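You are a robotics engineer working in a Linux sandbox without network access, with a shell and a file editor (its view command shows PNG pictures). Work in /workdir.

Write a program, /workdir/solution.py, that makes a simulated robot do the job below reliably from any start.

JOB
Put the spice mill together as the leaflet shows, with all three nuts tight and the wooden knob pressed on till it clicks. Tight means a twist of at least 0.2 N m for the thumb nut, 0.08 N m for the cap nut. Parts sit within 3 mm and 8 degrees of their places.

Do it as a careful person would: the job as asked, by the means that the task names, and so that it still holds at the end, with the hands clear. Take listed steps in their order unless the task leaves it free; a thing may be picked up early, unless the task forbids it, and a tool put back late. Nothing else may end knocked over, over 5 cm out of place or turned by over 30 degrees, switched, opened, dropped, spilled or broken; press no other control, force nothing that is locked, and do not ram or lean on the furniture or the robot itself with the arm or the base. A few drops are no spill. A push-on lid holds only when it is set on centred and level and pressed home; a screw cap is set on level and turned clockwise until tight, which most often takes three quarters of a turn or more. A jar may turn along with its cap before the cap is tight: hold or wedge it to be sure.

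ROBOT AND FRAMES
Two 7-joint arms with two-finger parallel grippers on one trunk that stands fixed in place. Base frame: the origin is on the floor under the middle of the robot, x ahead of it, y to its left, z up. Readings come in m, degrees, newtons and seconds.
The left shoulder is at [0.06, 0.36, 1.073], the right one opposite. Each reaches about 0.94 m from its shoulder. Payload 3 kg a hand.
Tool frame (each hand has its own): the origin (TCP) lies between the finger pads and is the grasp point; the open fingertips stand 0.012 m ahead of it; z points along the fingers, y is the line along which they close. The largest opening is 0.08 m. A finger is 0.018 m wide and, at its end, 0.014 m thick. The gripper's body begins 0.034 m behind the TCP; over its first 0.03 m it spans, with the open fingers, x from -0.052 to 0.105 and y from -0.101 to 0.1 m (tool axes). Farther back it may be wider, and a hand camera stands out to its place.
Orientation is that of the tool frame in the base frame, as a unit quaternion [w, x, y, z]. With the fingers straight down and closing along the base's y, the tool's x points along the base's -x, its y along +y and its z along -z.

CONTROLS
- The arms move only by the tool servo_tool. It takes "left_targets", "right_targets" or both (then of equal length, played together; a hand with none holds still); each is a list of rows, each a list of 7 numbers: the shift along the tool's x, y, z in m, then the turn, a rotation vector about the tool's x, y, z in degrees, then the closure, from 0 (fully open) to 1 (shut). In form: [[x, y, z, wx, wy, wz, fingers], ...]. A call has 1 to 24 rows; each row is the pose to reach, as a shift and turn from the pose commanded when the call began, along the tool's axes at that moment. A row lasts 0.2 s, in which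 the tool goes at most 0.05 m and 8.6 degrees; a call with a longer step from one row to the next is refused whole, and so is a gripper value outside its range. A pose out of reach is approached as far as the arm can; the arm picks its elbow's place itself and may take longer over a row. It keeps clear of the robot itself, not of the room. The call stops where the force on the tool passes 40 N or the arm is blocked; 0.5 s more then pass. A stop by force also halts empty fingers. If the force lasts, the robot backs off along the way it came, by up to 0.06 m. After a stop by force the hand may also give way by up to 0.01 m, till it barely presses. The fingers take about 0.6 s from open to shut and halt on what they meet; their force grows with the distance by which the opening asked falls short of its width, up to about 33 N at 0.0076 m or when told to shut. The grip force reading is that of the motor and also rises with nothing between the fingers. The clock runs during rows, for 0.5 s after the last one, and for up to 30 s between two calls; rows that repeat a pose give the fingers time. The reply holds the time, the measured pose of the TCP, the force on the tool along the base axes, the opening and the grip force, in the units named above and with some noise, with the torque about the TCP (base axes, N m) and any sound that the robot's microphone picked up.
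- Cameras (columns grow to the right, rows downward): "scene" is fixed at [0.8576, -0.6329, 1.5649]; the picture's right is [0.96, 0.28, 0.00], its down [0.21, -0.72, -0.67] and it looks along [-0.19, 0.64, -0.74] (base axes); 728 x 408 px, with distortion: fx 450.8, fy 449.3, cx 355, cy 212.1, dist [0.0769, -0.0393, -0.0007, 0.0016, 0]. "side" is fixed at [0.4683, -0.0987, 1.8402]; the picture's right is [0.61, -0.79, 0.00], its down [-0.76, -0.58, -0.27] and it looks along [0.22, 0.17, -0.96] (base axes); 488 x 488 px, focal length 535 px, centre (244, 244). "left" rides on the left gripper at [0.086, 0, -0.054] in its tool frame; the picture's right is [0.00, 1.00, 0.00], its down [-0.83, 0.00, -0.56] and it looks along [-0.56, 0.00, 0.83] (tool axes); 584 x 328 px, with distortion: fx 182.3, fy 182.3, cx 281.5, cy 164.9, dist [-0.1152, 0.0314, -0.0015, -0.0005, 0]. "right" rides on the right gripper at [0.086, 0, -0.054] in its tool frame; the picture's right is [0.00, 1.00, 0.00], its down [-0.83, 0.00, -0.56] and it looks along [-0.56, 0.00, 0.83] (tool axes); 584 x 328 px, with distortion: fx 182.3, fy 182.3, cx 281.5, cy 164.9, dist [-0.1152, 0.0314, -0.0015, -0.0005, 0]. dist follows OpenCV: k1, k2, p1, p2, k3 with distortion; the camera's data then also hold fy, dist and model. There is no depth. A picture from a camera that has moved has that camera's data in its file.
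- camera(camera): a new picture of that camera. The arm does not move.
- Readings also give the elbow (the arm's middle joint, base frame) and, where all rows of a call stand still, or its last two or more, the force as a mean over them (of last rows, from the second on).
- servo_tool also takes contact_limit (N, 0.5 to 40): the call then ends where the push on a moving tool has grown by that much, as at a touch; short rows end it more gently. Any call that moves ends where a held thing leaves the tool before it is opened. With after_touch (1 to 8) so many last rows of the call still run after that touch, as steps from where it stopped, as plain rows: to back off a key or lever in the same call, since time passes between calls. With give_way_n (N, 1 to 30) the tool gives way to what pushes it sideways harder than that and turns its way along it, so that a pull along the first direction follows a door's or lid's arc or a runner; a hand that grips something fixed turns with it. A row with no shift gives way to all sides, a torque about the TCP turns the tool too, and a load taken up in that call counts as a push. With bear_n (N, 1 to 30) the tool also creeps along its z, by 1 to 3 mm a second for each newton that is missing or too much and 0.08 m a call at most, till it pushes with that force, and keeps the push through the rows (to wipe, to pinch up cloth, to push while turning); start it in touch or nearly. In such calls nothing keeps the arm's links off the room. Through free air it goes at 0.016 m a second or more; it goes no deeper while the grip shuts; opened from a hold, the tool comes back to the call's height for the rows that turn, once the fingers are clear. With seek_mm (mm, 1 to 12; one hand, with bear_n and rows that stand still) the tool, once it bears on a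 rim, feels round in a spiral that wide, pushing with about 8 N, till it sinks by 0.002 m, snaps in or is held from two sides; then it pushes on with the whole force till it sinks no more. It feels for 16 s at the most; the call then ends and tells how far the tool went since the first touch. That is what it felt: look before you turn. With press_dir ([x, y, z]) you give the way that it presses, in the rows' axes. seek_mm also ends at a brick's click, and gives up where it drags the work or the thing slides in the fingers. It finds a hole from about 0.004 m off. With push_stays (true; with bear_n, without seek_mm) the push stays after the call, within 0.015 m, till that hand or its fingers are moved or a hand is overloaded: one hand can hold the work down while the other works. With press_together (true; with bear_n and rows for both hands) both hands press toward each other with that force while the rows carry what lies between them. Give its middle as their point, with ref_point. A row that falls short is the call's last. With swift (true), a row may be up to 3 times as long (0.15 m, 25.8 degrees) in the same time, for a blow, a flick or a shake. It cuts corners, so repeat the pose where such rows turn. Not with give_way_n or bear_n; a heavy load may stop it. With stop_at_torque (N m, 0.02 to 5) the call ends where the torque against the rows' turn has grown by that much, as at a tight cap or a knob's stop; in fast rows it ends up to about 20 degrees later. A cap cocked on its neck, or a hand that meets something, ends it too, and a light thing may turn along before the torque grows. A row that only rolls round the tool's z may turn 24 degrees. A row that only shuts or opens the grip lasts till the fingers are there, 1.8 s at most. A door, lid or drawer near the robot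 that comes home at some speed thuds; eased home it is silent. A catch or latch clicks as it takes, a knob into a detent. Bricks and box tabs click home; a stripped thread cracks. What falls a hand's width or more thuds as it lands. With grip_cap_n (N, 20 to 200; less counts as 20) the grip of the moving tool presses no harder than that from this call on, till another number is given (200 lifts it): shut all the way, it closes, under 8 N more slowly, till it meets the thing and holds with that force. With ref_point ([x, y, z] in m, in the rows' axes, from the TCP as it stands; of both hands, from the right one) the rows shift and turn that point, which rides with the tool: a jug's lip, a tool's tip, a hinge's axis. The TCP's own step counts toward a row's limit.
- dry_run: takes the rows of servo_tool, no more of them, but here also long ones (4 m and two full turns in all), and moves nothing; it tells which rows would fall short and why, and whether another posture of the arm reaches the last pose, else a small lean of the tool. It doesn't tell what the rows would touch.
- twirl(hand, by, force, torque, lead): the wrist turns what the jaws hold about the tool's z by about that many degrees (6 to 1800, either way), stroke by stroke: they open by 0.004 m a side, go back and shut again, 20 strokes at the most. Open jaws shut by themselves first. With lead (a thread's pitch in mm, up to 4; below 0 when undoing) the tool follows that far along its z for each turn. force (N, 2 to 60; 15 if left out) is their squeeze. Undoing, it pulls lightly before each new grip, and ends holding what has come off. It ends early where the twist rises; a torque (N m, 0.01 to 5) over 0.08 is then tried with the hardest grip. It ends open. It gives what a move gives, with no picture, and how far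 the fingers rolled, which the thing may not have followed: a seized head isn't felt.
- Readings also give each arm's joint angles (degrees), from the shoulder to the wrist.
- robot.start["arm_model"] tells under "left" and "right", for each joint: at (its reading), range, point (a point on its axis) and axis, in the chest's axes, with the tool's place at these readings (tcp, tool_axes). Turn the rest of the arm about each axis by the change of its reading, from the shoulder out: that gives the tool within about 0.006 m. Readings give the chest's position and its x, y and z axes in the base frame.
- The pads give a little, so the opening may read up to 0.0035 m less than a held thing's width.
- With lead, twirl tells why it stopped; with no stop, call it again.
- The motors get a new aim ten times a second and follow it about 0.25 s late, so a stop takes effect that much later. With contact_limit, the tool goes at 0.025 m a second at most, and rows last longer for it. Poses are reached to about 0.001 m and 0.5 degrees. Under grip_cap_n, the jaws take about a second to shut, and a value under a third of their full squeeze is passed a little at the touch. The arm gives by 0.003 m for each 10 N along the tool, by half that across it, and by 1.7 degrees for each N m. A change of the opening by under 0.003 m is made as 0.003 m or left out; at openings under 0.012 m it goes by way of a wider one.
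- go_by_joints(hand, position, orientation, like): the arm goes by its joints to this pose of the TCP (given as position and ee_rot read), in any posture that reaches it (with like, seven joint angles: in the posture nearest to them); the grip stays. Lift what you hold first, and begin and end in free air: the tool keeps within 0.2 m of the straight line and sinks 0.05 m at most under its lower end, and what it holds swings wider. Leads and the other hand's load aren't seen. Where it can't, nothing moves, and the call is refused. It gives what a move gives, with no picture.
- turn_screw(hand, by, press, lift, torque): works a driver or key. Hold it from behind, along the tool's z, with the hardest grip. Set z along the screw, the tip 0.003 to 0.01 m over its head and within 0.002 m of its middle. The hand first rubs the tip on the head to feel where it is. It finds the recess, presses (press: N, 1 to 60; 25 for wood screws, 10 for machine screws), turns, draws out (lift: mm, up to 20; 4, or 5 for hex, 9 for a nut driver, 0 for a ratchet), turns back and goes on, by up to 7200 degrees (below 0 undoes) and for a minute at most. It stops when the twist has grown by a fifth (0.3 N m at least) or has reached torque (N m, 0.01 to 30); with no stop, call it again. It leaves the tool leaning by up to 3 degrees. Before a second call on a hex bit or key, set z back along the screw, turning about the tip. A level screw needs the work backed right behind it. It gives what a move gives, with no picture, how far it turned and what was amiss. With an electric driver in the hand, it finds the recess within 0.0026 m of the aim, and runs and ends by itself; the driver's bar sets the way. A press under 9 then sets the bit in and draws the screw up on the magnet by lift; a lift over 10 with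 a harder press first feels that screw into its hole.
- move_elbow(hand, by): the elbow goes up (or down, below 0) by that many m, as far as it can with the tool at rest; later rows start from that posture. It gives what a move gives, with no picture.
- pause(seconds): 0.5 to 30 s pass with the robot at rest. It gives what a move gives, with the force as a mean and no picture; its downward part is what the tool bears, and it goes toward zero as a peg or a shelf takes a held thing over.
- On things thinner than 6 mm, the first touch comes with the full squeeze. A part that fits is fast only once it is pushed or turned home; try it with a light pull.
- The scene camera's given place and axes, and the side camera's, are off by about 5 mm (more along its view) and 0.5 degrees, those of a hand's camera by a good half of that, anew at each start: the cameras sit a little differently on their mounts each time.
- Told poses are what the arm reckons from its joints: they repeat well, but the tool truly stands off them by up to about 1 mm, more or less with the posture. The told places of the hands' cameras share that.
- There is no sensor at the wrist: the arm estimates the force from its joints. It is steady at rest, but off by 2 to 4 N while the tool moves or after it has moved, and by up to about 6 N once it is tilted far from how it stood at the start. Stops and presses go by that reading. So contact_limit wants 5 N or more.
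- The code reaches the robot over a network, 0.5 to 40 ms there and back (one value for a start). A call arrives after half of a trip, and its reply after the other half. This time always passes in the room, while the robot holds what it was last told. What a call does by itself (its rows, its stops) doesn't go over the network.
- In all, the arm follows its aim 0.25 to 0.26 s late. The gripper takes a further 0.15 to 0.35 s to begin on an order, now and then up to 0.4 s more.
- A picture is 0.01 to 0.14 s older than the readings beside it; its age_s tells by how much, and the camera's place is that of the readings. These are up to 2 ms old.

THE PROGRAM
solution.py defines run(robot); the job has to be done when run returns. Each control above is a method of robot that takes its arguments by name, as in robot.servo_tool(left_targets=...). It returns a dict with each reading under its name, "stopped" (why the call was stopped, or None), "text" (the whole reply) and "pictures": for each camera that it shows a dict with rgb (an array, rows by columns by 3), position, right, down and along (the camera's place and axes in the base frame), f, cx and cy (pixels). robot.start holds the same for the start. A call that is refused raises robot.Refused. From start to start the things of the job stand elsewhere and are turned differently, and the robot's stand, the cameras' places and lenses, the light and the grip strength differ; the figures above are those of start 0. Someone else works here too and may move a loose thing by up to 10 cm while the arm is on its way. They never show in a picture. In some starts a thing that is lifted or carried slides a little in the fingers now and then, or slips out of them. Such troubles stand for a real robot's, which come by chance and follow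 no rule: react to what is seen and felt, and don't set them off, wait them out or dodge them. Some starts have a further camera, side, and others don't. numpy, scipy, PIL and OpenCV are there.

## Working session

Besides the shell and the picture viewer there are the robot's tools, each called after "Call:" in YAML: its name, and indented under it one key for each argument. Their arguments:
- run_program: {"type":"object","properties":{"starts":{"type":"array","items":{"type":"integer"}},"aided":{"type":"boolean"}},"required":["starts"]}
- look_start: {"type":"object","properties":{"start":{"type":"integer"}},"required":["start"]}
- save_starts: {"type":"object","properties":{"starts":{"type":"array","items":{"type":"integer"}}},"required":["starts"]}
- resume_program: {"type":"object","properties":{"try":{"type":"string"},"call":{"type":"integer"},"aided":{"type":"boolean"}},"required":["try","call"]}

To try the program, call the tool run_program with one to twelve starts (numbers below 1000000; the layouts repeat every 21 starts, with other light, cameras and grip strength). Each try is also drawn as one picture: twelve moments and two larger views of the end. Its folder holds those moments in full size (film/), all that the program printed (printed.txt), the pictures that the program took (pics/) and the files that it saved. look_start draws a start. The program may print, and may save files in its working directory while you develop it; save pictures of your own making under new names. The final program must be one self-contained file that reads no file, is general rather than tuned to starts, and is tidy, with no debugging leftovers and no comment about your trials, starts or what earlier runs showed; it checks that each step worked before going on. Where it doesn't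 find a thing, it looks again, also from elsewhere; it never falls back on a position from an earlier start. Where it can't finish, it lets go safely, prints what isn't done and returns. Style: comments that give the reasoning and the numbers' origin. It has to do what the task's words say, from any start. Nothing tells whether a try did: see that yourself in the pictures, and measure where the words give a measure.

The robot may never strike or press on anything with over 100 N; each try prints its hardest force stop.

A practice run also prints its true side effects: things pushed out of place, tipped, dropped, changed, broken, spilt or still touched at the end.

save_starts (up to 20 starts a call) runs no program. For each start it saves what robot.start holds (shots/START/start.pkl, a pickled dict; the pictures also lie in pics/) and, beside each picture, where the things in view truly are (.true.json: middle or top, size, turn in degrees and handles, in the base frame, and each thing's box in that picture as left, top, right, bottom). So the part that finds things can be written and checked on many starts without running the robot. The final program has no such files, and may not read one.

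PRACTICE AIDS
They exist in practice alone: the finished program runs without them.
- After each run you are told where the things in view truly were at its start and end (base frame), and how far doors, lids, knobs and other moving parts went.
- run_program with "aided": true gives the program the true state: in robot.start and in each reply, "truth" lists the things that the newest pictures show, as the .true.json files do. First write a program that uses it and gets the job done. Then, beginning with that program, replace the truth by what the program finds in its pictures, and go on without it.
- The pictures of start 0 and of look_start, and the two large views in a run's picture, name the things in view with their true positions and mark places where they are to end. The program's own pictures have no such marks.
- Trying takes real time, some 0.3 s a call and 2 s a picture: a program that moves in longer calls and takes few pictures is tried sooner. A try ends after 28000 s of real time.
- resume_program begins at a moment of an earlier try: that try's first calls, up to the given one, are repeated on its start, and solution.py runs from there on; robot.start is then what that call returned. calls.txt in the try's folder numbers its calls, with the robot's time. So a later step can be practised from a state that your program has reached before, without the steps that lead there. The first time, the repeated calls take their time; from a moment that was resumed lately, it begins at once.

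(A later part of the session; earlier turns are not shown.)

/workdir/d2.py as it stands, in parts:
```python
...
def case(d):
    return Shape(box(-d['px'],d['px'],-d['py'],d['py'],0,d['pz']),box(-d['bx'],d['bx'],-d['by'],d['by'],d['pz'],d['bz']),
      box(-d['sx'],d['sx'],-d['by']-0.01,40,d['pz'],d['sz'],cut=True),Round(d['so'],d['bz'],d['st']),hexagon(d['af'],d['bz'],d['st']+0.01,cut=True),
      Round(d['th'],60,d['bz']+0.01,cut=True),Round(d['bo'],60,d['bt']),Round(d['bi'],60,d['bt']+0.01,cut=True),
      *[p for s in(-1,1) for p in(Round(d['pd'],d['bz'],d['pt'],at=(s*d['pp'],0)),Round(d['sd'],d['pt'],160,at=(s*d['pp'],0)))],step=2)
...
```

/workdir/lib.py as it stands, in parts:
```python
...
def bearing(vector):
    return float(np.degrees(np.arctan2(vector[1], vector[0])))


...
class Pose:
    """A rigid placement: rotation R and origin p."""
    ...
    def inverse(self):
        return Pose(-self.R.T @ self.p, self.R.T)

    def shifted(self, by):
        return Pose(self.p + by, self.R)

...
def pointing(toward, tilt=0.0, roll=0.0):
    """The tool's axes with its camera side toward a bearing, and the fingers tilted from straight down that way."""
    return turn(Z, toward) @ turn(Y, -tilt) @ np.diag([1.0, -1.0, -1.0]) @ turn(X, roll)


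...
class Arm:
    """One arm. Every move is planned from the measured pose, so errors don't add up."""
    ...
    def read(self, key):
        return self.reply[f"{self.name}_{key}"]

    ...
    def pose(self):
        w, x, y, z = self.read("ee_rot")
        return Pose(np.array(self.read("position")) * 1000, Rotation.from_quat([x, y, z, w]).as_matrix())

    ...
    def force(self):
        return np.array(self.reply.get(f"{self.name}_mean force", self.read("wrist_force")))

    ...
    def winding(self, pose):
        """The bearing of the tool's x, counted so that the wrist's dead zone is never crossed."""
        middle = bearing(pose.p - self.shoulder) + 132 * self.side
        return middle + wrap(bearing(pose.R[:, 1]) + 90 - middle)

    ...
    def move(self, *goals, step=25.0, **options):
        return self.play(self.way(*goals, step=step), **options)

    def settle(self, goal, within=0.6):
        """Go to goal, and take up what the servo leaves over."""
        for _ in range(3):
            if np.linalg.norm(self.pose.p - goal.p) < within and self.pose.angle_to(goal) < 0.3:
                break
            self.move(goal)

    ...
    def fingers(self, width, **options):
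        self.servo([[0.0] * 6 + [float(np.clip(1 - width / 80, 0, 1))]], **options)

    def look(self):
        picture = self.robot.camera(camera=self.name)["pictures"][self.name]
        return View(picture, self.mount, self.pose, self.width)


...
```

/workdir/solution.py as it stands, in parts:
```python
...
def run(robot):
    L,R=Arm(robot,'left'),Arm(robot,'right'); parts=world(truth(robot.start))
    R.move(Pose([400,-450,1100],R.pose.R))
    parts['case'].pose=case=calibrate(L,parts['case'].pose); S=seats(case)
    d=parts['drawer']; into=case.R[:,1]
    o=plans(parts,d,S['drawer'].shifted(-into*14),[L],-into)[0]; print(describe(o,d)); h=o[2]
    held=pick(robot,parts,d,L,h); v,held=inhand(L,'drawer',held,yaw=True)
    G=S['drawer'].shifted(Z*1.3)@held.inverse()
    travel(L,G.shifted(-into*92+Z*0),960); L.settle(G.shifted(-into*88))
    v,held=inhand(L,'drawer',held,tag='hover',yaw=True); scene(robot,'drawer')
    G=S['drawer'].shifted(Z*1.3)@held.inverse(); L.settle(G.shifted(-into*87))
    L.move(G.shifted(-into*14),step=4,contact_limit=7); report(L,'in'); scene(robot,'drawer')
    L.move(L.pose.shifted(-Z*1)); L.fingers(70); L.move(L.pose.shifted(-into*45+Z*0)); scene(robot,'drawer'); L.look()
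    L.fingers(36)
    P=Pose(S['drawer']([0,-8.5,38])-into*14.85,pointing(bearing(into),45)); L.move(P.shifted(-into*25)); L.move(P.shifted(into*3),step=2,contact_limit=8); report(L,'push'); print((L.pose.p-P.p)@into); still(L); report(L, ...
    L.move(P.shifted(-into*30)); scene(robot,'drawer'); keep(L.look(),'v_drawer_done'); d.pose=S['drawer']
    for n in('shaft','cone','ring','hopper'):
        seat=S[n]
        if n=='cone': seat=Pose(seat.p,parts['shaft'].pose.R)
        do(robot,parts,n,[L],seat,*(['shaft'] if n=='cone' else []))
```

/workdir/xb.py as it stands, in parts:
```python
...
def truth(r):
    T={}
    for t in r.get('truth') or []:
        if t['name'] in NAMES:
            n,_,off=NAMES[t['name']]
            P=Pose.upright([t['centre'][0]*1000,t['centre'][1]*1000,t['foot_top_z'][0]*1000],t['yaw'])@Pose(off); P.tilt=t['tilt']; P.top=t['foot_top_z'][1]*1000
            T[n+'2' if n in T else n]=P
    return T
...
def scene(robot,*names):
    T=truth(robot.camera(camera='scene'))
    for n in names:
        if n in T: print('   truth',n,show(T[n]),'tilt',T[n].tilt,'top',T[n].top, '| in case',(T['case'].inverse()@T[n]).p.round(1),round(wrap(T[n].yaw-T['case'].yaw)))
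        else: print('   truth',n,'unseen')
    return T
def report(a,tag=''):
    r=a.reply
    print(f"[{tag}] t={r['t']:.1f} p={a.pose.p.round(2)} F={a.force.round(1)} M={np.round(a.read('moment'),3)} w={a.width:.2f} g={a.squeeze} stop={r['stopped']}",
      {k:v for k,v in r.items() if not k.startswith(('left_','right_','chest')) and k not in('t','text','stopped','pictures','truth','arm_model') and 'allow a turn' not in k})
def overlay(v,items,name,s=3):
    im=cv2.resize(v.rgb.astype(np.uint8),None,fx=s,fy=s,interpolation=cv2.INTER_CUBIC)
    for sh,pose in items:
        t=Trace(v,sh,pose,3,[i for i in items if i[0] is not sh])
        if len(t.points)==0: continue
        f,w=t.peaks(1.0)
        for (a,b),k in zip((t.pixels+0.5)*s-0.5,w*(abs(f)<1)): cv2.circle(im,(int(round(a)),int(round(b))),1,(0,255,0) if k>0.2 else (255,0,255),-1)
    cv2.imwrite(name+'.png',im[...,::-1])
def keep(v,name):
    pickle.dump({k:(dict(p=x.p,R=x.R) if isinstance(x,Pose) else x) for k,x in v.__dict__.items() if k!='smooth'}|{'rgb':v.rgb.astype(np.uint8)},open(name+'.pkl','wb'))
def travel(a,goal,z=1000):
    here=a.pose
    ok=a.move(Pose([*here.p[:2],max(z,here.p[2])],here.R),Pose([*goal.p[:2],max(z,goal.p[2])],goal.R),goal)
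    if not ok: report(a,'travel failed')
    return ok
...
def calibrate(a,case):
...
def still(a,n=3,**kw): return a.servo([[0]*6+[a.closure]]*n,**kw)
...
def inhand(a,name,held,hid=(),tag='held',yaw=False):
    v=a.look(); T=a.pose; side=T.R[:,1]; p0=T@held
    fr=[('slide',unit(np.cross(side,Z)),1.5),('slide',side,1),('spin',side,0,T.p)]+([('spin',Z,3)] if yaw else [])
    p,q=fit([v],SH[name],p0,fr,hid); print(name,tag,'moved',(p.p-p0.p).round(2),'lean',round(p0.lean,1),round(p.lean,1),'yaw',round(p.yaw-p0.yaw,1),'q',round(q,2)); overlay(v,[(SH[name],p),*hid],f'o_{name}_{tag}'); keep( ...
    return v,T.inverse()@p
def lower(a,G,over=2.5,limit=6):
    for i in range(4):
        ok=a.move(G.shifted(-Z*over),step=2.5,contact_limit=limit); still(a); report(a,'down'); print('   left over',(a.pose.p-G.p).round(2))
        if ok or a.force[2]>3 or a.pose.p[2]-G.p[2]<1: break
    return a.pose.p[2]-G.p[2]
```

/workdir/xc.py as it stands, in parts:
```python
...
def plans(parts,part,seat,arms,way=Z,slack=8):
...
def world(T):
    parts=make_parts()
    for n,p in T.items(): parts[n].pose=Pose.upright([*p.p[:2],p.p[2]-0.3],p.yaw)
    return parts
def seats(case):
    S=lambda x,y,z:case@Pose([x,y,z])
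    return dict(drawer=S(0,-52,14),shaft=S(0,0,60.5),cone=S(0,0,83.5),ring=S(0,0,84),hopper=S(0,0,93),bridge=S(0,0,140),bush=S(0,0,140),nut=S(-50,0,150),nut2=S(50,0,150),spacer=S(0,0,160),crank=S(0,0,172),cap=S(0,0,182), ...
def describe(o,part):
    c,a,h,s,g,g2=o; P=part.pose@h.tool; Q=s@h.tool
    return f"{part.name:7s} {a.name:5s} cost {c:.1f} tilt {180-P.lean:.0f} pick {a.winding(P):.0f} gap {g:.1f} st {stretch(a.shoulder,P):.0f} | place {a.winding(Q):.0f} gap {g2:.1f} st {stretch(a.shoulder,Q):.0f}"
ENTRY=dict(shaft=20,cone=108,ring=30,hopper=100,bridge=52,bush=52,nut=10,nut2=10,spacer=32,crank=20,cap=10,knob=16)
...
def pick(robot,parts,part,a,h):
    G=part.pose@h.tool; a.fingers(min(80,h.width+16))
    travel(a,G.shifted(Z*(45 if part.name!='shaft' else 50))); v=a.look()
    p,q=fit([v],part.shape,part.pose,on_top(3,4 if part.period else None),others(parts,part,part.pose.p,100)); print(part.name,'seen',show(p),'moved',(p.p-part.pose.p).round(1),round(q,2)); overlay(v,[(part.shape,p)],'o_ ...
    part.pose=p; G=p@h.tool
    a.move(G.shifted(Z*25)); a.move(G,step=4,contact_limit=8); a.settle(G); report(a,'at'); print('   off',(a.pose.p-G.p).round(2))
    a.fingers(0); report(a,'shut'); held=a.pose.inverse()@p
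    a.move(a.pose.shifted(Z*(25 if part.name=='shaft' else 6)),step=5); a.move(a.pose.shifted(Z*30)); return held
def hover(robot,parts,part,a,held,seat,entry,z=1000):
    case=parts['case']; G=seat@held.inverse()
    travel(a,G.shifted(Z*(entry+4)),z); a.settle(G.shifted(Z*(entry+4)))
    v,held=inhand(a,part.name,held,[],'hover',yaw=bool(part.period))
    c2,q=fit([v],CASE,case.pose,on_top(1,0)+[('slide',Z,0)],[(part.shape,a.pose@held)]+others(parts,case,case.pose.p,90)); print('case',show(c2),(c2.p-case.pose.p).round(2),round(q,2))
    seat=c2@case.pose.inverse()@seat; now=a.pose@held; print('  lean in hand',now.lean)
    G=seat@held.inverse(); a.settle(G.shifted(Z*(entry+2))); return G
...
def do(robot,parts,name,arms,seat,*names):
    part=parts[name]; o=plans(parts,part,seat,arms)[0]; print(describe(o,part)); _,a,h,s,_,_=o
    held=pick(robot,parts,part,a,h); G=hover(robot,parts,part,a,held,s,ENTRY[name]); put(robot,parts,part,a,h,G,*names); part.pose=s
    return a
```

```bash
cd /workdir; sed -i 's/ stop={r\[.stopped.\]}"/ stop={(r["stopped"] or "")[:70]}"/' xb.py; python3 - <<'E'
s=open('/workdir/xb.py').read()
i=s.index('def report'); j=s.index('def overlay')
s=s[:i]+'''def report(a,tag=''):
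    r=a.reply; stop=(r['stopped'] or '').split(':',1)[-1][:50]
    print(f"[{tag}] t={r['t']:.1f} p={a.pose.p.round(2)} F={a.force.round(1)} M={np.round(a.read('moment'),3)} w={a.width:.2f} g={a.squeeze} {stop}",
      {k:v for k,v in r.items() if not k.startswith(('left_','right_','chest','stop')) and k not in('t','text','pictures','truth','arm_model') and 'allow a turn' not in k} or '')
'''+s[j:]
open('/workdir/xb.py','w').write(s)
E
cut -c1-170 runs/015_start0/printed.txt | head -80
```

```text
  cal [-4.5  0.8  3.7] 0.91
  cal [0.5 3.7 3.9] 0.87
  cal [ 2.4 -1.   5.5] 0.89
  cal [-0.4  0.7  6.2] 0.95
  linear [7.646e+02 8.660e+01 7.392e+02 6.000e-01 1.100e+00 6.200e+00]
  mount [1.12 0.8  6.33] [-0.04 -0.14 -0.13] [764.66  86.68 739.03] yaw -101.9 lean 0.0 0.9125366806983948
drawer  left  cost 2.3 tilt 45 pick 0 gap 23.3 st 429 | place -12 gap 3.8 st 520
drawer seen [627.15 229.47 739.7 ] yaw -89.6 lean 0.0 moved [-0.8 -0.5  0. ] 0.67
[at] t=27.9 p=[622.5 229.4 769.5] F=[ 0.4 -1.6  0.9] M=[ 0.12  0.44 -0.24] w=75.10 g=0.0 stop=None {}
   off [-0.15 -0.04 -0.2 ]
[shut] t=29.7 p=[622.5 229.5 769.4] F=[ 0.7 -1.4  0.8] M=[ 0.12  0.47 -0.29] w=59.60 g=32.9 stop=None {}
drawer held moved [ 1.47 -0.32 -0.01] lean 0.0 0.1 yaw 0.2 q 0.71
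[travel failed] t=33.3 p=[623.1 229.5 896.3] F=[ 1.2 -0.2  0.4] M=[ 0.1   0.26 -0.33] w=0.00 g=23.0 stop=stopped in row 5 (left hand): the held thing left the tool; the c
drawer hover moved [-2.96 -1.99 -0.04] lean 0.1 0.6 yaw 2.4 q 0.09
   truth drawer [606.11 232.44 740.  ] yaw -95.0 lean 0.0 tilt 0 top 783.0 | in case [-109.2 -185.7    0. ] 7
[in] t=42.5 p=[696.6 103.8 784. ] F=[ 0.  -0.8 -0.8] M=[-0.03  0.09 -0.31] w=0.00 g=23.4 stop=None {}
   truth drawer [606.11 232.44 740.  ] yaw -95.0 lean 0.0 tilt 0 top 783.0 | in case [-109.2 -185.7    0. ] 7
   truth drawer [606.11 232.44 740.  ] yaw -95.0 lean 0.0 tilt 0 top 783.0 | in case [-109.2 -185.7    0. ] 7
[push] t=50.8 p=[693.1 101.6 790.7] F=[ 1.  -0.3  0.9] M=[-0.16  0.41 -0.43] w=36.20 g=0.0 stop=None {}
2.255258971771755
[push] t=52.0 p=[693.2 101.7 790.9] F=[ 1.  -0.3  0.9] M=[-0.16  0.41 -0.43] w=36.20 g=0.0 stop=None {}
   truth drawer [606.11 232.44 740.  ] yaw -95.0 lean 0.0 tilt 0 top 783.0 | in case [-109.2 -185.7    0. ] 7
shaft   left  cost 0.8 tilt 35 pick -10 gap 14.2 st 549 | place -32 gap 15.2 st 569
shaft seen [779.17 235.97 746.7 ] yaw -80.6 lean 0.0 moved [ 0.2 -0.   0. ] 0.77
[at] t=64.5 p=[779.1 236.7 846.7] F=[1.2 0.7 0.7] M=[ 0.07  0.27 -0.4 ] w=25.00 g=0.1 stop=None {}
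   off [-0.07  0.73  0.  ]
[shut] t=65.8 p=[779.1 236.4 846.8] F=[1.3 0.6 0.8] M=[ 0.06  0.28 -0.4 ] w=9.20 g=33.3 stop=None {}
shaft hover moved [ 0.24 -0.45 -0.  ] lean 0.3 0.2 yaw 3.0 q 0.8
case [764.93  86.08 739.21] yaw -101.9 lean 0.0 [ 0.28 -0.6   0.19] 0.93
  lean in hand 0.21814624315989598
[down] t=78.4 p=[765.   86.4 899.6] F=[1.5 0.2 4.1] M=[ 0.08  0.34 -0.18] w=9.20 g=32.8 stop=None {}
   left over [-0.29 -0.21 -0.21]
   truth shaft [765.  86. 800.] yaw -104.0 lean 0.0 tilt 0 top 931.0 | in case [ 1.   0.2 60. ] -2
   truth shaft [765.  86. 800.] yaw -104.0 lean 0.0 tilt 0 top 931.0 | in case [ 1.   0.2 60. ] -2
[left] t=83.9 p=[765.   86.5 958.4] F=[ 1.8 -1.6 -0.3] M=[ 0.24  0.13 -0.41] w=14.00 g=0.0 stop=None {}
   truth shaft [765.  86. 800.] yaw -104.0 lean 0.0 tilt 0 top 931.0 | in case [ 1.   0.2 60. ] -2
cone    left  cost 4.5 tilt 42 pick -25 gap 10.4 st 472 | place -12 gap 2.2 st 562
cone seen [687.37 297.63 739.7 ] yaw -56.7 lean 0.0 moved [-0.6  0.6  0. ] 0.85
[at] t=92.9 p=[681.9 300.8 766. ] F=[ 1.9 -0.4  0.1] M=[ 0.1   0.42 -0.19] w=40.10 g=0.0 stop=None {}
   off [-0.11  0.47 -0.2 ]
[shut] t=94.0 p=[681.9 300.8 765.1] F=[ 1.6 -0.8 -0.4] M=[ 0.15  0.33 -0.17] w=23.40 g=32.6 stop=None {}
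cone hover moved [ 0.11 -0.26 -0.01] lean 0.1 0.2 yaw 0.9 q 0.61
case [764.64  86.4  740.07] yaw -101.9 lean 0.0 [-0.01 -0.28  1.04] 0.96
  lean in hand 0.19112768154777338
[down] t=114.1 p=[758.5  88.7 849.2] F=[-0.3  0.   4. ] M=[ 0.08  0.37 -0.07] w=23.20 g=33.0 stop=None {}
   left over [0.05 0.27 0.23]
   truth cone [765.  87. 824.] yaw -40.0 lean 0.0 tilt 1 top 848.0 | in case [ 0.  0. 84.] 62
   truth shaft [765.  87. 800.] yaw -103.0 lean 0.0 tilt 1 top 931.0 | in case [ 0.  0. 60.] -1
   truth cone [765.  87. 824.] yaw -40.0 lean 0.0 tilt 0 top 848.0 | in case [ 0.  0. 84.] 62
   truth shaft [765.  86. 800.] yaw -103.0 lean 0.0 tilt 0 top 931.0 | in case [ 1.   0.2 60. ] -1
[left] t=118.8 p=[758.6  88.1 906.9] F=[ 1.2 -1.3  0.6] M=[ 0.15  0.38 -0.33] w=29.30 g=0.1 stop=None {}
   truth cone [765.  87. 824.] yaw -40.0 lean 0.0 tilt 0 top 848.0 | in case [ 0.  0. 84.] 62
   truth shaft [765.  86. 800.] yaw -103.0 lean 0.0 tilt 0 top 931.0 | in case [ 1.   0.2 60. ] -1
ring    left  cost 4.4 tilt 42 pick -8 gap 22.9 st 469 | place -12 gap 2.1 st 562
ring seen [688.16 371.99 739.7 ] yaw -97.3 lean 0.0 moved [ 0.2 -0.   0. ] 0.81
[at] t=130.6 p=[682.3 373.  767.7] F=[ 0.8 -0.8 -0.7] M=[ 0.11  0.15 -0.45] w=60.30 g=0.0 stop=None {}
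   off [0.1  0.24 2.  ]
[shut] t=132.3 p=[682.4 372.5 767.4] F=[ 1.  -0.6  0.1] M=[ 0.19  0.29 -0.43] w=44.60 g=32.7 stop=None {}
ring hover moved [ 0.11 -0.63  0.13] lean 0.2 1.2 yaw -0.3 q 0.75
case [764.91  86.41 739.23] yaw -102.0 lean 0.0 [ 0.25 -0.28  0.2 ] 0.92
  lean in hand 1.171503372240341
[down] t=149.6 p=[760.   87.5 851.9] F=[0.9 0.2 0.6] M=[ 0.1   0.19 -0.31] w=44.60 g=32.7 stop=None {}
   left over [ 0.26 -0.34  0.97]
   truth ring [765.  86. 824.] yaw -102.0 lean 0.0 tilt 1 top 846.0 | in case [ 1.   0.2 84. ] 0
   truth ring [765.  86. 824.] yaw -102.0 lean 0.0 tilt 0 top 845.0 | in case [ 1.   0.2 84. ] 0
[left] t=154.4 p=[759.6  87.6 911.5] F=[-0.1 -1.3 -1. ] M=[ 0.07  0.07 -0.53] w=49.70 g=0.1 stop=None {}
   truth ring [765.  86. 824.] yaw -102.0 lean 0.0 tilt 0 top 845.0 | in case [ 1.   0.2 84. ] 0
hopper  left  cost 3.1 tilt 43 pick 14 gap 17.6 st 676 | place 28 gap 5.2 st 539
hopper seen [918.25 338.92 739.7 ] yaw -116.0 lean 0.0 moved [ 0.3 -0.1  0. ] 0.89
[at] t=166.9 p=[909.  376.5 778.1] F=[ 2.2 -0.1  0.7] M=[-0.07  0.53 -0.33] w=18.50 g=0.1 stop=None {}
   off [ 0.06  0.22 -0.5 ]
[shut] t=168.0 p=[909.1 376.2 778.6] F=[ 1.4 -0.6  0.3] M=[-0.02  0.31 -0.35] w=4.70 g=32.3 stop=None {}
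hopper hover moved [ 0.86  0.73 -0.12] lean 0.3 1.1 yaw -0.3 q 0.6
case [765.08  87.17 739.3 ] yaw -102.0 lean 0.0 [0.43 0.49 0.27] 0.94
  lean in hand 1.1467039668685226
[down] t=188.6 p=[745.2 120.3 875.2] F=[0.9 0.4 1. ] M=[ 0.13  0.52 -0.43] w=4.70 g=32.7 stop=None {}
   left over [-0.47  0.26  3.91]
[down] t=190.9 p=[745.1 120.3 875.2] F=[0.5 0.2 1. ] M=[ 0.13  0.47 -0.49] w=4.70 g=32.5 stop=None {}
   left over [-0.57  0.26  3.91]
[down] t=193.2 p=[745.1 120.2 875.3] F=[ 0.6 -1.2  1.2] M=[ 0.25  0.5  -0.34] w=4.70 g=32.6 stop=None {}
```

View /workdir/runs/015_start0/film.png

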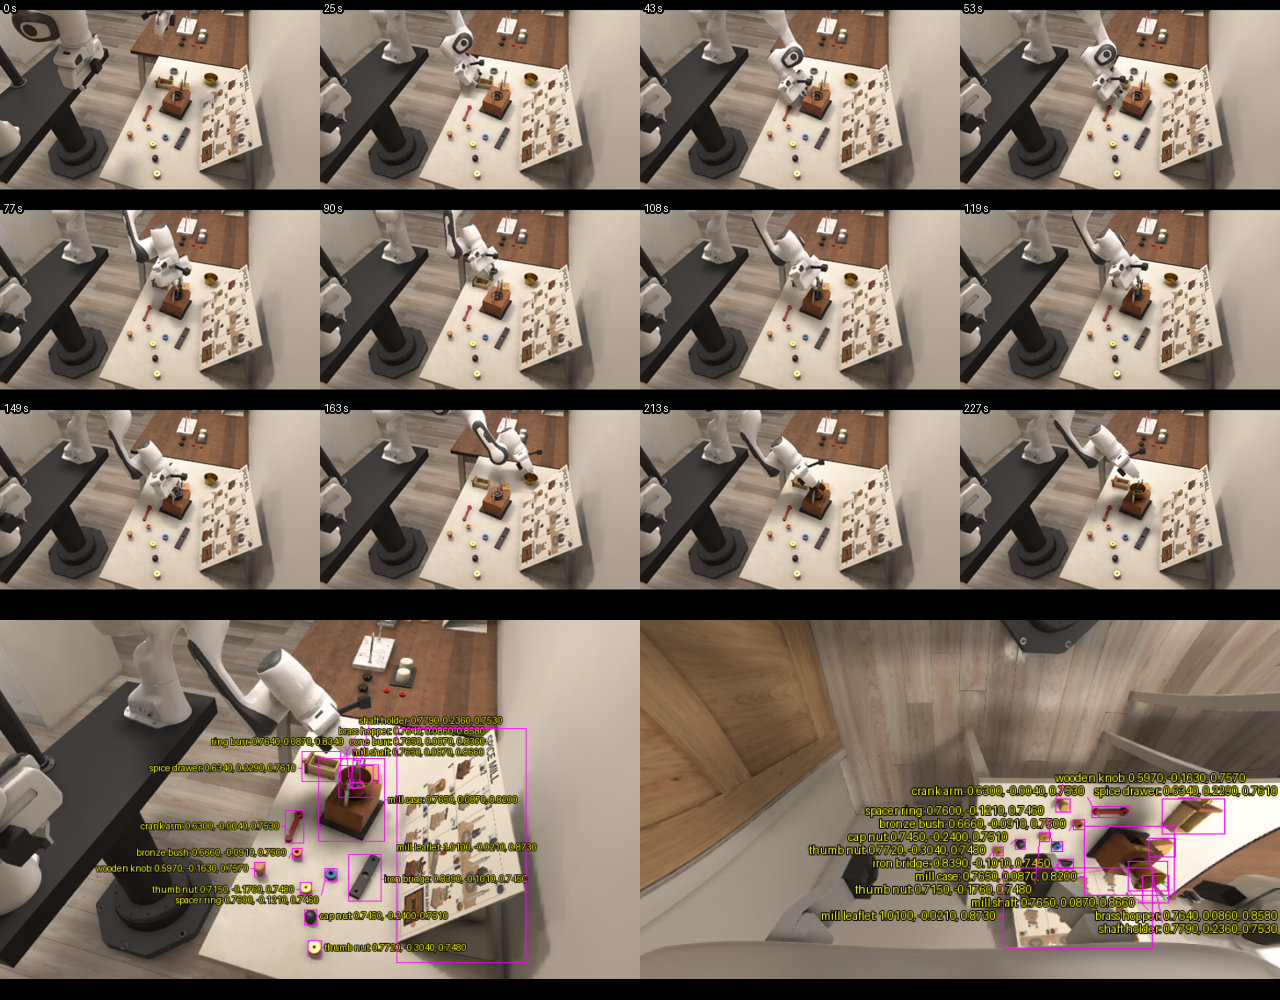

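```bash
cd /workdir; sed -n 10,26p runs/015_start0/calls.txt; cat > x8.py <<'E'
def run(robot):
    L,R=Arm(robot,'left'),Arm(robot,'right')
    report(L,'start')
    for i in range(12):
        L.move(L.pose.shifted(Z*15)); report(L,'up'); scene(robot,'drawer')
    for i in range(3):
        L.move(L.pose.shifted(-Y*100),L.pose); report(L,'side'); scene(robot,'drawer')
E
cat lib.py xb.py xc.py x8.py > solution.py
```

```text
10 20.1 s servo_tool
11 24.4 s servo_tool
12 24.4 s camera
13 25.2 s servo_tool
14 27.1 s servo_tool
15 27.9 s servo_tool
16 29.7 s servo_tool
17 30.6 s servo_tool
18 31.5 s servo_tool
19 31.5 s camera
20 33.3 s servo_tool
21 35.2 s servo_tool
22 35.9 s servo_tool
23 35.9 s camera
24 36.0 s camera
25 36.8 s servo_tool
26 37.5 s servo_tool
```

Call:
resume_program:
  try: "runs/015_start0"
  call: 16
  aided: true

```text
start 0: the program ran to its end; ended at 45 s after 30 calls; force stops 0; side effects: none; picture: runs/016_start0/film.png
truly, at the start (base frame, m): mill case middle [0.765, 0.087, 0.82], turned -102.0 degrees; spice drawer middle [0.656, 0.23, 0.761], turned -90.0 degrees; mill shaft middle [0.779, 0.236, 0.813], turned -80.0 degrees; cone burr middle [0.688, 0.297, 0.752], turned -55.0 degrees; ring burr middle [0.688, 0.372, 0.75], turned -98.0 degrees; brass hopper middle [0.918, 0.339, 0.761], turned -116.0 degrees; iron bridge middle [0.839, -0.101, 0.745], turned -103.0 degrees; bronze bush middle [0.666, -0.091, 0.75], turned -62.0 degrees; spacer ring middle [0.76, -0.121, 0.746], turned -114.0 degrees; crank arm middle [0.63, -0.004, 0.753], turned -90.0 degrees; thumb nut middle [0.715, -0.176, 0.748], turned -83.0 degrees; thumb nut middle [0.772, -0.304, 0.748], turned -67.0 degrees; cap nut middle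 [0.745, -0.24, 0.751], turned -75.0 degrees; wooden knob middle [0.597, -0.163, 0.757], turned -93.0 degrees; shaft holder middle [0.779, 0.236, 0.753], turned -80.0 degrees
truly, at the end (base frame, m): mill case middle [0.765, 0.087, 0.82], turned -102.0 degrees; spice drawer middle [0.648, 0.228, 0.761], turned -91.0 degrees; mill shaft middle [0.779, 0.236, 0.813], turned -80.0 degrees; cone burr middle [0.688, 0.297, 0.752], turned -55.0 degrees; ring burr middle [0.688, 0.372, 0.75], turned -98.0 degrees; brass hopper middle [0.918, 0.339, 0.761], turned -116.0 degrees; iron bridge middle [0.839, -0.101, 0.745], turned -103.0 degrees; bronze bush middle [0.666, -0.091, 0.75], turned -62.0 degrees; spacer ring middle [0.76, -0.121, 0.746], turned -114.0 degrees; crank arm middle [0.63, -0.004, 0.753], turned -90.0 degrees; thumb nut middle [0.715, -0.176, 0.748], turned -83.0 degrees; thumb nut middle [0.772, -0.304, 0.748], turned -67.0 degrees; cap nut middle [0.745, -0.24, 0.751], turned -75.0 degrees; wooden knob middle [0.597, -0.163, 0.757], turned -93.0 degrees; shaft holder middle [0.779, 0.236, 0.753], turned -80.0 degrees
 -162.8   45. ] 12
[up] t=32.7 p=[622.8 229.9 830. ] F=[ 0.8 -1.  -0.3] M=[ 0.13  0.21 -0.39] w=60.50 g=0.0  
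   truth drawer [612.   229.49 740.  ] yaw -91.0 lean 0.0 tilt 10 top 801.0 | in case [-107.6 -179.3    0. ] 11
[up] t=33.1 p=[622.9 229.5 834.6] F=[ 0.7 -0.2 -0.3] M=[ 0.07  0.21 -0.51] w=49.70 g=0.0  the held thing left the tool; the commanded pose  
   truth drawer [620.   228.49 740.  ] yaw -91.0 lean 0.0 tilt 0 top 783.0 | in case [-108.3 -171.2    0. ] 11
[up] t=34.4 p=[622.7 229.6 849.2] F=[-0.6 -0.5 -0.7] M=[ 0.22  0.06 -0.33] w=0.00 g=23.4  
   truth drawer [620.   228.49 740.  ] yaw -91.0 lean 0.0 tilt 0 top 783.0 | in case [-108.3 -171.2    0. ] 11
[up] t=35.1 p=[622.6 229.9 864. ] F=[ 0.4 -0.8 -0.6] M=[ 0.13  0.32 -0.38] w=0.00 g=23.2  
   truth drawer [620.   228.49 740.  ] yaw -91.0 lean 0.0 tilt 0 top 783.0 | in case [-108.3 -171.2    0. ] 11
[up] t=35.8 p=[622.9 229.9 878.8] F=[ 0.3 -1.7 -0.4] M=[ 0.14  0.34 -0.3 ] w=0.00 g=22.9  
   truth drawer [620.   228.49 740.  ] yaw -91.0 lean 0.0 tilt 0 top 783.0 | in case [-108.3 -171.2    0. ] 11
[up] t=36.6 p=[622.6 229.8 894.5] F=[-1.1  0.  -0.4] M=[ 0.09  0.16 -0.46] w=0.00 g=23.4  
   truth drawer [620.   228.49 740.  ] yaw -91.0 lean 0.0 tilt 0 top 783.0 | in case [-108.3 -171.2    0. ] 11
[up] t=37.3 p=[622.8 230.2 909.1] F=[-0.6 -0.4 -1.3] M=[-0.06  0.14 -0.53] w=0.00 g=23.6  
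   truth drawer [620.   228.49 740.  ] yaw -91.0 lean 0.0 tilt 0 top 783.0 | in case [-108.3 -171.2    0. ] 11
[up] t=38.0 p=[622.7 230.1 924.3] F=[ 0.   0.7 -0.6] M=[-0.07  0.09 -0.6 ] w=0.00 g=24.1  
   truth drawer [620.   228.49 740.  ] yaw -91.0 lean 0.0 tilt 0 top 783.0 | in case [-108.3 -171.2    0. ] 11
[up] t=38.8 p=[621.9 229.8 939. ] F=[ 1.7 -1.4 -0.1] M=[ 0.06  0.19 -0.43] w=0.00 g=23.5  
   truth drawer [620.   228.49 740.  ] yaw -91.0 lean 0.0 tilt 0 top 783.0 | in case [-108.3 -171.2    0. ] 11
[side] t=40.9 p=[622.8 229.  940. ] F=[ 0.9 -2.   1.3] M=[ 0.36  0.39 -0.33] w=0.00 g=23.7  
   truth drawer [620.   228.49 740.  ] yaw -91.0 lean 0.0 tilt 0 top 783.0 | in case [-108.3 -171.2    0. ] 11
[side] t=43.0 p=[622.5 229.8 939.4] F=[ 1.3 -1.1  0.9] M=[ 0.    0.44 -0.43] w=0.00 g=23.6  
   truth drawer [620.   228.49 740.  ] yaw -91.0 lean 0.0 tilt 0 top 783.0 | in case [-108.3 -171.2    0. ] 11
[side] t=45.1 p=[622.3 228.9 939.4] F=[ 0.1 -2.9 -1. ] M=[ 0.31  0.12 -0.22] w=0.00 g=23.2  
   truth drawer [620.   228.49 740.  ] yaw -91.0 lean 0.0 tilt 0 top 783.0 | in case [-108.3 -171.2    0. ] 11
```

```bash
cd /workdir; head -12 runs/016_start0/printed.txt
```

```text
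[start] t=29.7 p=[622.6 229.3 769.4] F=[ 0.7 -1.4  0.8] M=[ 0.12  0.47 -0.29] w=59.60 g=32.7  
[up] t=30.5 p=[622.8 229.6 784.7] F=[ 0.3  0.2 -0.9] M=[ 0.16  0.28 -0.56] w=59.60 g=33.1  
   truth drawer [629. 230. 755.] yaw -90.0 lean 0.0 tilt 0 top 799.0 | in case [-111.6 -162.8   15. ] 12
[up] t=31.3 p=[622.8 229.9 800.1] F=[ 1.1 -0.1 -1.4] M=[ 0.07  0.24 -0.52] w=59.60 g=32.5  
   truth drawer [629. 230. 770.] yaw -90.0 lean 0.0 tilt 0 top 814.0 | in case [-111.6 -162.8   30. ] 12
[up] t=32.0 p=[622.8 230.2 815.2] F=[-0.3  0.3 -0.7] M=[ 0.07  0.08 -0.58] w=59.60 g=32.9  
   truth drawer [629. 230. 785.] yaw -90.0 lean 0.0 tilt 0 top 829.0 | in case [-111.6 -162.8   45. ] 12
[up] t=32.7 p=[622.8 229.9 830. ] F=[ 0.8 -1.  -0.3] M=[ 0.13  0.21 -0.39] w=60.50 g=0.0  
   truth drawer [612.   229.49 740.  ] yaw -91.0 lean 0.0 tilt 10 top 801.0 | in case [-107.6 -179.3    0. ] 11
[up] t=33.1 p=[622.9 229.5 834.6] F=[ 0.7 -0.2 -0.3] M=[ 0.07  0.21 -0.51] w=49.70 g=0.0  the held thing left the tool; the commanded pose  
   truth drawer [620.   228.49 740.  ] yaw -91.0 lean 0.0 tilt 0 top 783.0 | in case [-108.3 -171.2    0. ] 11
[up] t=34.4 p=[622.7 229.6 849.2] F=[-0.6 -0.5 -0.7] M=[ 0.22  0.06 -0.33] w=0.00 g=23.4  
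```

```bash
cd /workdir; cat > x9.py <<'E'
def run(robot):
    L,R=Arm(robot,'left'),Arm(robot,'right'); parts=world(truth(robot.start))
    L.move(Pose([400,450,1100],L.pose.R))
    calibrate(R,parts['case'].pose); travel(R,Pose([400,-450,1100],pointing(0,35)))
    parts['case'].pose=case=calibrate(L,parts['case'].pose); S=seats(case); S['hopper']=case@Pose([0,0,97])
    d=parts['drawer']; into=case.R[:,1]
    for i in range(3):
        o=plans(parts,d,S['drawer'].shifted(-into*14),[L],-into)[0]; print(describe(o,d)); h=o[2]
        held=pick(robot,parts,d,L,h); v,held=inhand(L,'drawer',held,yaw=True)
        G=S['drawer'].shifted(Z*1.3)@held.inverse()
        if travel(L,G.shifted(-into*92+Z*0),960): break
        still(L,8); d.pose=world(scene(robot,'drawer'))['drawer'].pose
    L.settle(G.shifted(-into*88))
    v,held=inhand(L,'drawer',held,tag='hover',yaw=True); scene(robot,'drawer')
    G=S['drawer'].shifted(Z*1.3)@held.inverse(); L.settle(G.shifted(-into*87))
    L.move(G.shifted(-into*14),step=4,contact_limit=7); report(L,'in'); scene(robot,'drawer')
    L.move(L.pose.shifted(-Z*1)); L.fingers(70); L.move(L.pose.shifted(-into*45+Z*0)); scene(robot,'drawer'); L.look()
    L.fingers(36)
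    P=Pose(S['drawer']([0,-8.5,38])-into*14.85,pointing(bearing(into),45)); L.move(P.shifted(-into*25)); L.move(P.shifted(into*3),step=2,contact_limit=8); report(L,'push'); print((L.pose.p-P.p)@into); still(L); report(L,'push')
    L.move(P.shifted(-into*30)); scene(robot,'drawer'); keep(L.look(),'v_drawer_done'); d.pose=S['drawer']
    for n in('shaft','cone','ring','hopper'):
        seat=S[n]
        if n=='cone': seat=Pose(seat.p,parts['shaft'].pose.R)
        do(robot,parts,n,[L],seat,*(['shaft'] if n=='cone' else []))
    travel(L,Pose([400,450,1100],pointing(0,35)))
    for n in('bridge','bush'): do(robot,parts,n,[R],S[n])
    part=parts['nut']; o=plans(parts,part,S['nut2'],[R])[0]; print(describe(o,part)); _,a,h,s,_,_=o
    held=pick(robot,parts,part,a,h); G=hover(robot,parts,part,a,held,s,ENTRY['nut']); print('G',G.p,a.winding(G))
    lower(a,G); scene(robot,'nut','nut2')
E
cat lib.py xb.py xc.py x9.py > solution.py
```

```text
(no output)
```

Call:
run_program:
  starts: [0]
  aided: true

```text
start 0: the program ran to its end; ended at 496 s after 322 calls; force stops 2, the hardest at 41 N; side effects: none; picture: runs/017_start0/film.png
truly, at the start (base frame, m): mill case middle [0.765, 0.087, 0.82], turned -102.0 degrees; spice drawer middle [0.656, 0.23, 0.761], turned -90.0 degrees; mill shaft middle [0.779, 0.236, 0.813], turned -80.0 degrees; cone burr middle [0.688, 0.297, 0.752], turned -55.0 degrees; ring burr middle [0.688, 0.372, 0.75], turned -98.0 degrees; brass hopper middle [0.918, 0.339, 0.761], turned -116.0 degrees; iron bridge middle [0.839, -0.101, 0.745], turned -103.0 degrees; bronze bush middle [0.666, -0.091, 0.75], turned -62.0 degrees; spacer ring middle [0.76, -0.121, 0.746], turned -114.0 degrees; crank arm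 middle [0.63, -0.004, 0.753], turned -90.0 degrees; thumb nut middle [0.715, -0.176, 0.748], turned -83.0 degrees; thumb nut middle [0.772, -0.304, 0.748], turned -67.0 degrees; cap nut middle [0.745, -0.24, 0.751], turned -75.0 degrees; wooden knob middle [0.597, -0.163, 0.757], turned -93.0 degrees; shaft holder middle [0.779, 0.236, 0.753], turned -80.0 degrees
truly, at the end (base frame, m): mill case middle [0.803, 0.078, 0.82], turned -103.0 degrees; spice drawer middle [0.694, 0.102, 0.768], turned -103.0 degrees; mill shaft middle [0.64, 0.049, 0.75], turned -88.0 degrees; cone burr middle [0.666, 0.041, 0.752], turned -106.0 degrees; ring burr middle [0.717, 0.097, 0.792], turned -97.0 degrees; brass hopper middle [0.684, 0.105, 0.809], turned -111.0 degrees; iron bridge middle [0.808, -0.153, 0.745], turned -103.0 degrees; bronze bush middle [0.666, -0.091, 0.75], turned -62.0 degrees; spacer ring middle [0.76, -0.121, 0.746], turned -114.0 degrees; crank arm middle [0.628, -0.008, 0.753], turned -89.0 degrees; thumb nut middle [0.715, -0.176, 0.748], turned -83.0 degrees; thumb nut middle [0.772, -0.304, 0.748], turned -67.0 degrees; cap nut middle [0.745, -0.24, 0.751], turned -75.0 degrees; wooden knob middle [0.597, -0.163, 0.757], turned -93.0 degrees; shaft holder middle [0.779, 0.236, 0.753], turned -80.0 degrees; mill leaflet middle [1.01, -0.021, 0.873], turned -84.0 degrees
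ees)'}
bush seen [667.1 -89.8 739.7] yaw -62.0 lean 0.0 moved [1.1 1.2 0. ] 0.95
[at] t=448.0 p=[667.5 -84.4 850.1] F=[ 0.9  0.3 -0.9] M=[ 0.12  0.05 -0.3 ] w=40.00 g=0.1  {'right hand out of reach, approached as far as the arm can': 'row 1 (row 1: joint 3, 7 at its end (1 is at the shoulder); short by 0.013 m and 1.0 degrees)'}
   off [ 0.4  5.4 83.9]
[shut] t=449.3 p=[667.8 -84.9 850.2] F=[ 0.7  0.1 -1.2] M=[ 0.2   0.08 -0.33] w=0.00 g=25.6  
bush hover moved [-2.58  1.66  0.13] lean 0.3 2.6 yaw -0.1 q 0.46
case [759.86  87.33 740.14] yaw -102.6 lean 0.0 [-4.86  0.62  1.23] 0.36
  lean in hand 2.640745565699115
[down] t=465.6 p=[761.   90.3 988.4] F=[ 0.7  0.7 -0.9] M=[ 0.06  0.02 -0.03] w=0.00 g=26.0  
   left over [ 0.24 -0.44 -2.22]
   truth bush [666. -91. 740.] yaw -62.0 lean 0.0 tilt 0 top 760.0 | in case [195.5 -95.5   0. ] 41
   truth bush [666. -91. 740.] yaw -62.0 lean 0.0 tilt 0 top 760.0 | in case [195.5 -95.5   0. ] 41
[left] t=470.4 p=[ 760.5   89.9 1049.3] F=[-0.4  0.  -2.2] M=[ 0.04 -0.08  0.08] w=29.00 g=0.0  
   truth bush [666. -91. 740.] yaw -62.0 lean 0.0 tilt 0 top 760.0 | in case [195.5 -95.5   0. ] 41
nut     right cost 3.3 tilt 35 pick 7 gap 19.6 st 528 | place 8 gap 3.0 st 618
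[travel failed] t=476.7 p=[ 716.3 -174.3  864.5] F=[ 1.4  0.4 -0.7] M=[ 0.19  0.04 -0.07] w=43.00 g=0.1  {'right hand out of reach, approached as far as the arm can': 'row 18 (row 18: joint 3, 7 at its end (1 is at the shoulder); short by 0.014 m and 1.0 degrees)'}
nut seen [ 716.35 -175.41  739.7 ] yaw -83.0 lean 0.0 moved [1.4 0.6 0. ] 0.9
[at] t=481.2 p=[ 719.5 -170.3  811.2] F=[-0.3 -0.8  0.9] M=[0.33 0.07 0.23] w=43.00 g=0.0  {'right hand out of reach, approached as far as the arm can': 'row 1 (row 1: joint 3, 7 at its end (1 is at the shoulder); short by 0.012 m and 1.0 degrees)'}
   off [ 3.15  5.11 53.5 ]
[shut] t=483.1 p=[ 719.4 -170.4  811.2] F=[-0.3 -0.8  1. ] M=[0.31 0.07 0.24] w=0.00 g=25.9  
nut hover moved [-3.98 -1.06  0.18] lean 0.3 1.2 yaw -0.1 q 0.22
case [761.19  86.77 741.04] yaw -102.6 lean 0.0 [-3.52  0.05  2.13] 0.43
  lean in hand 1.1578668264702703
G [755.56684724  43.8600829  962.50638381] 5.88232922485291
[down] t=495.6 p=[755.5  43.4 960.2] F=[-0.6  1.6  0.1] M=[0.21 0.1  0.13] w=0.00 g=25.9  
   left over [-0.07 -0.46 -2.31]
   truth nut [ 715. -176.  740.] yaw -83.0 lean 0.0 tilt 0 top 755.0 | in case [267.3 -28.6   0. ] 20
   truth nut2 [ 772. -304.  740.] yaw -67.0 lean 0.0 tilt 0 top 755.0 | in case [379.2  55.7   0. ] 36
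```

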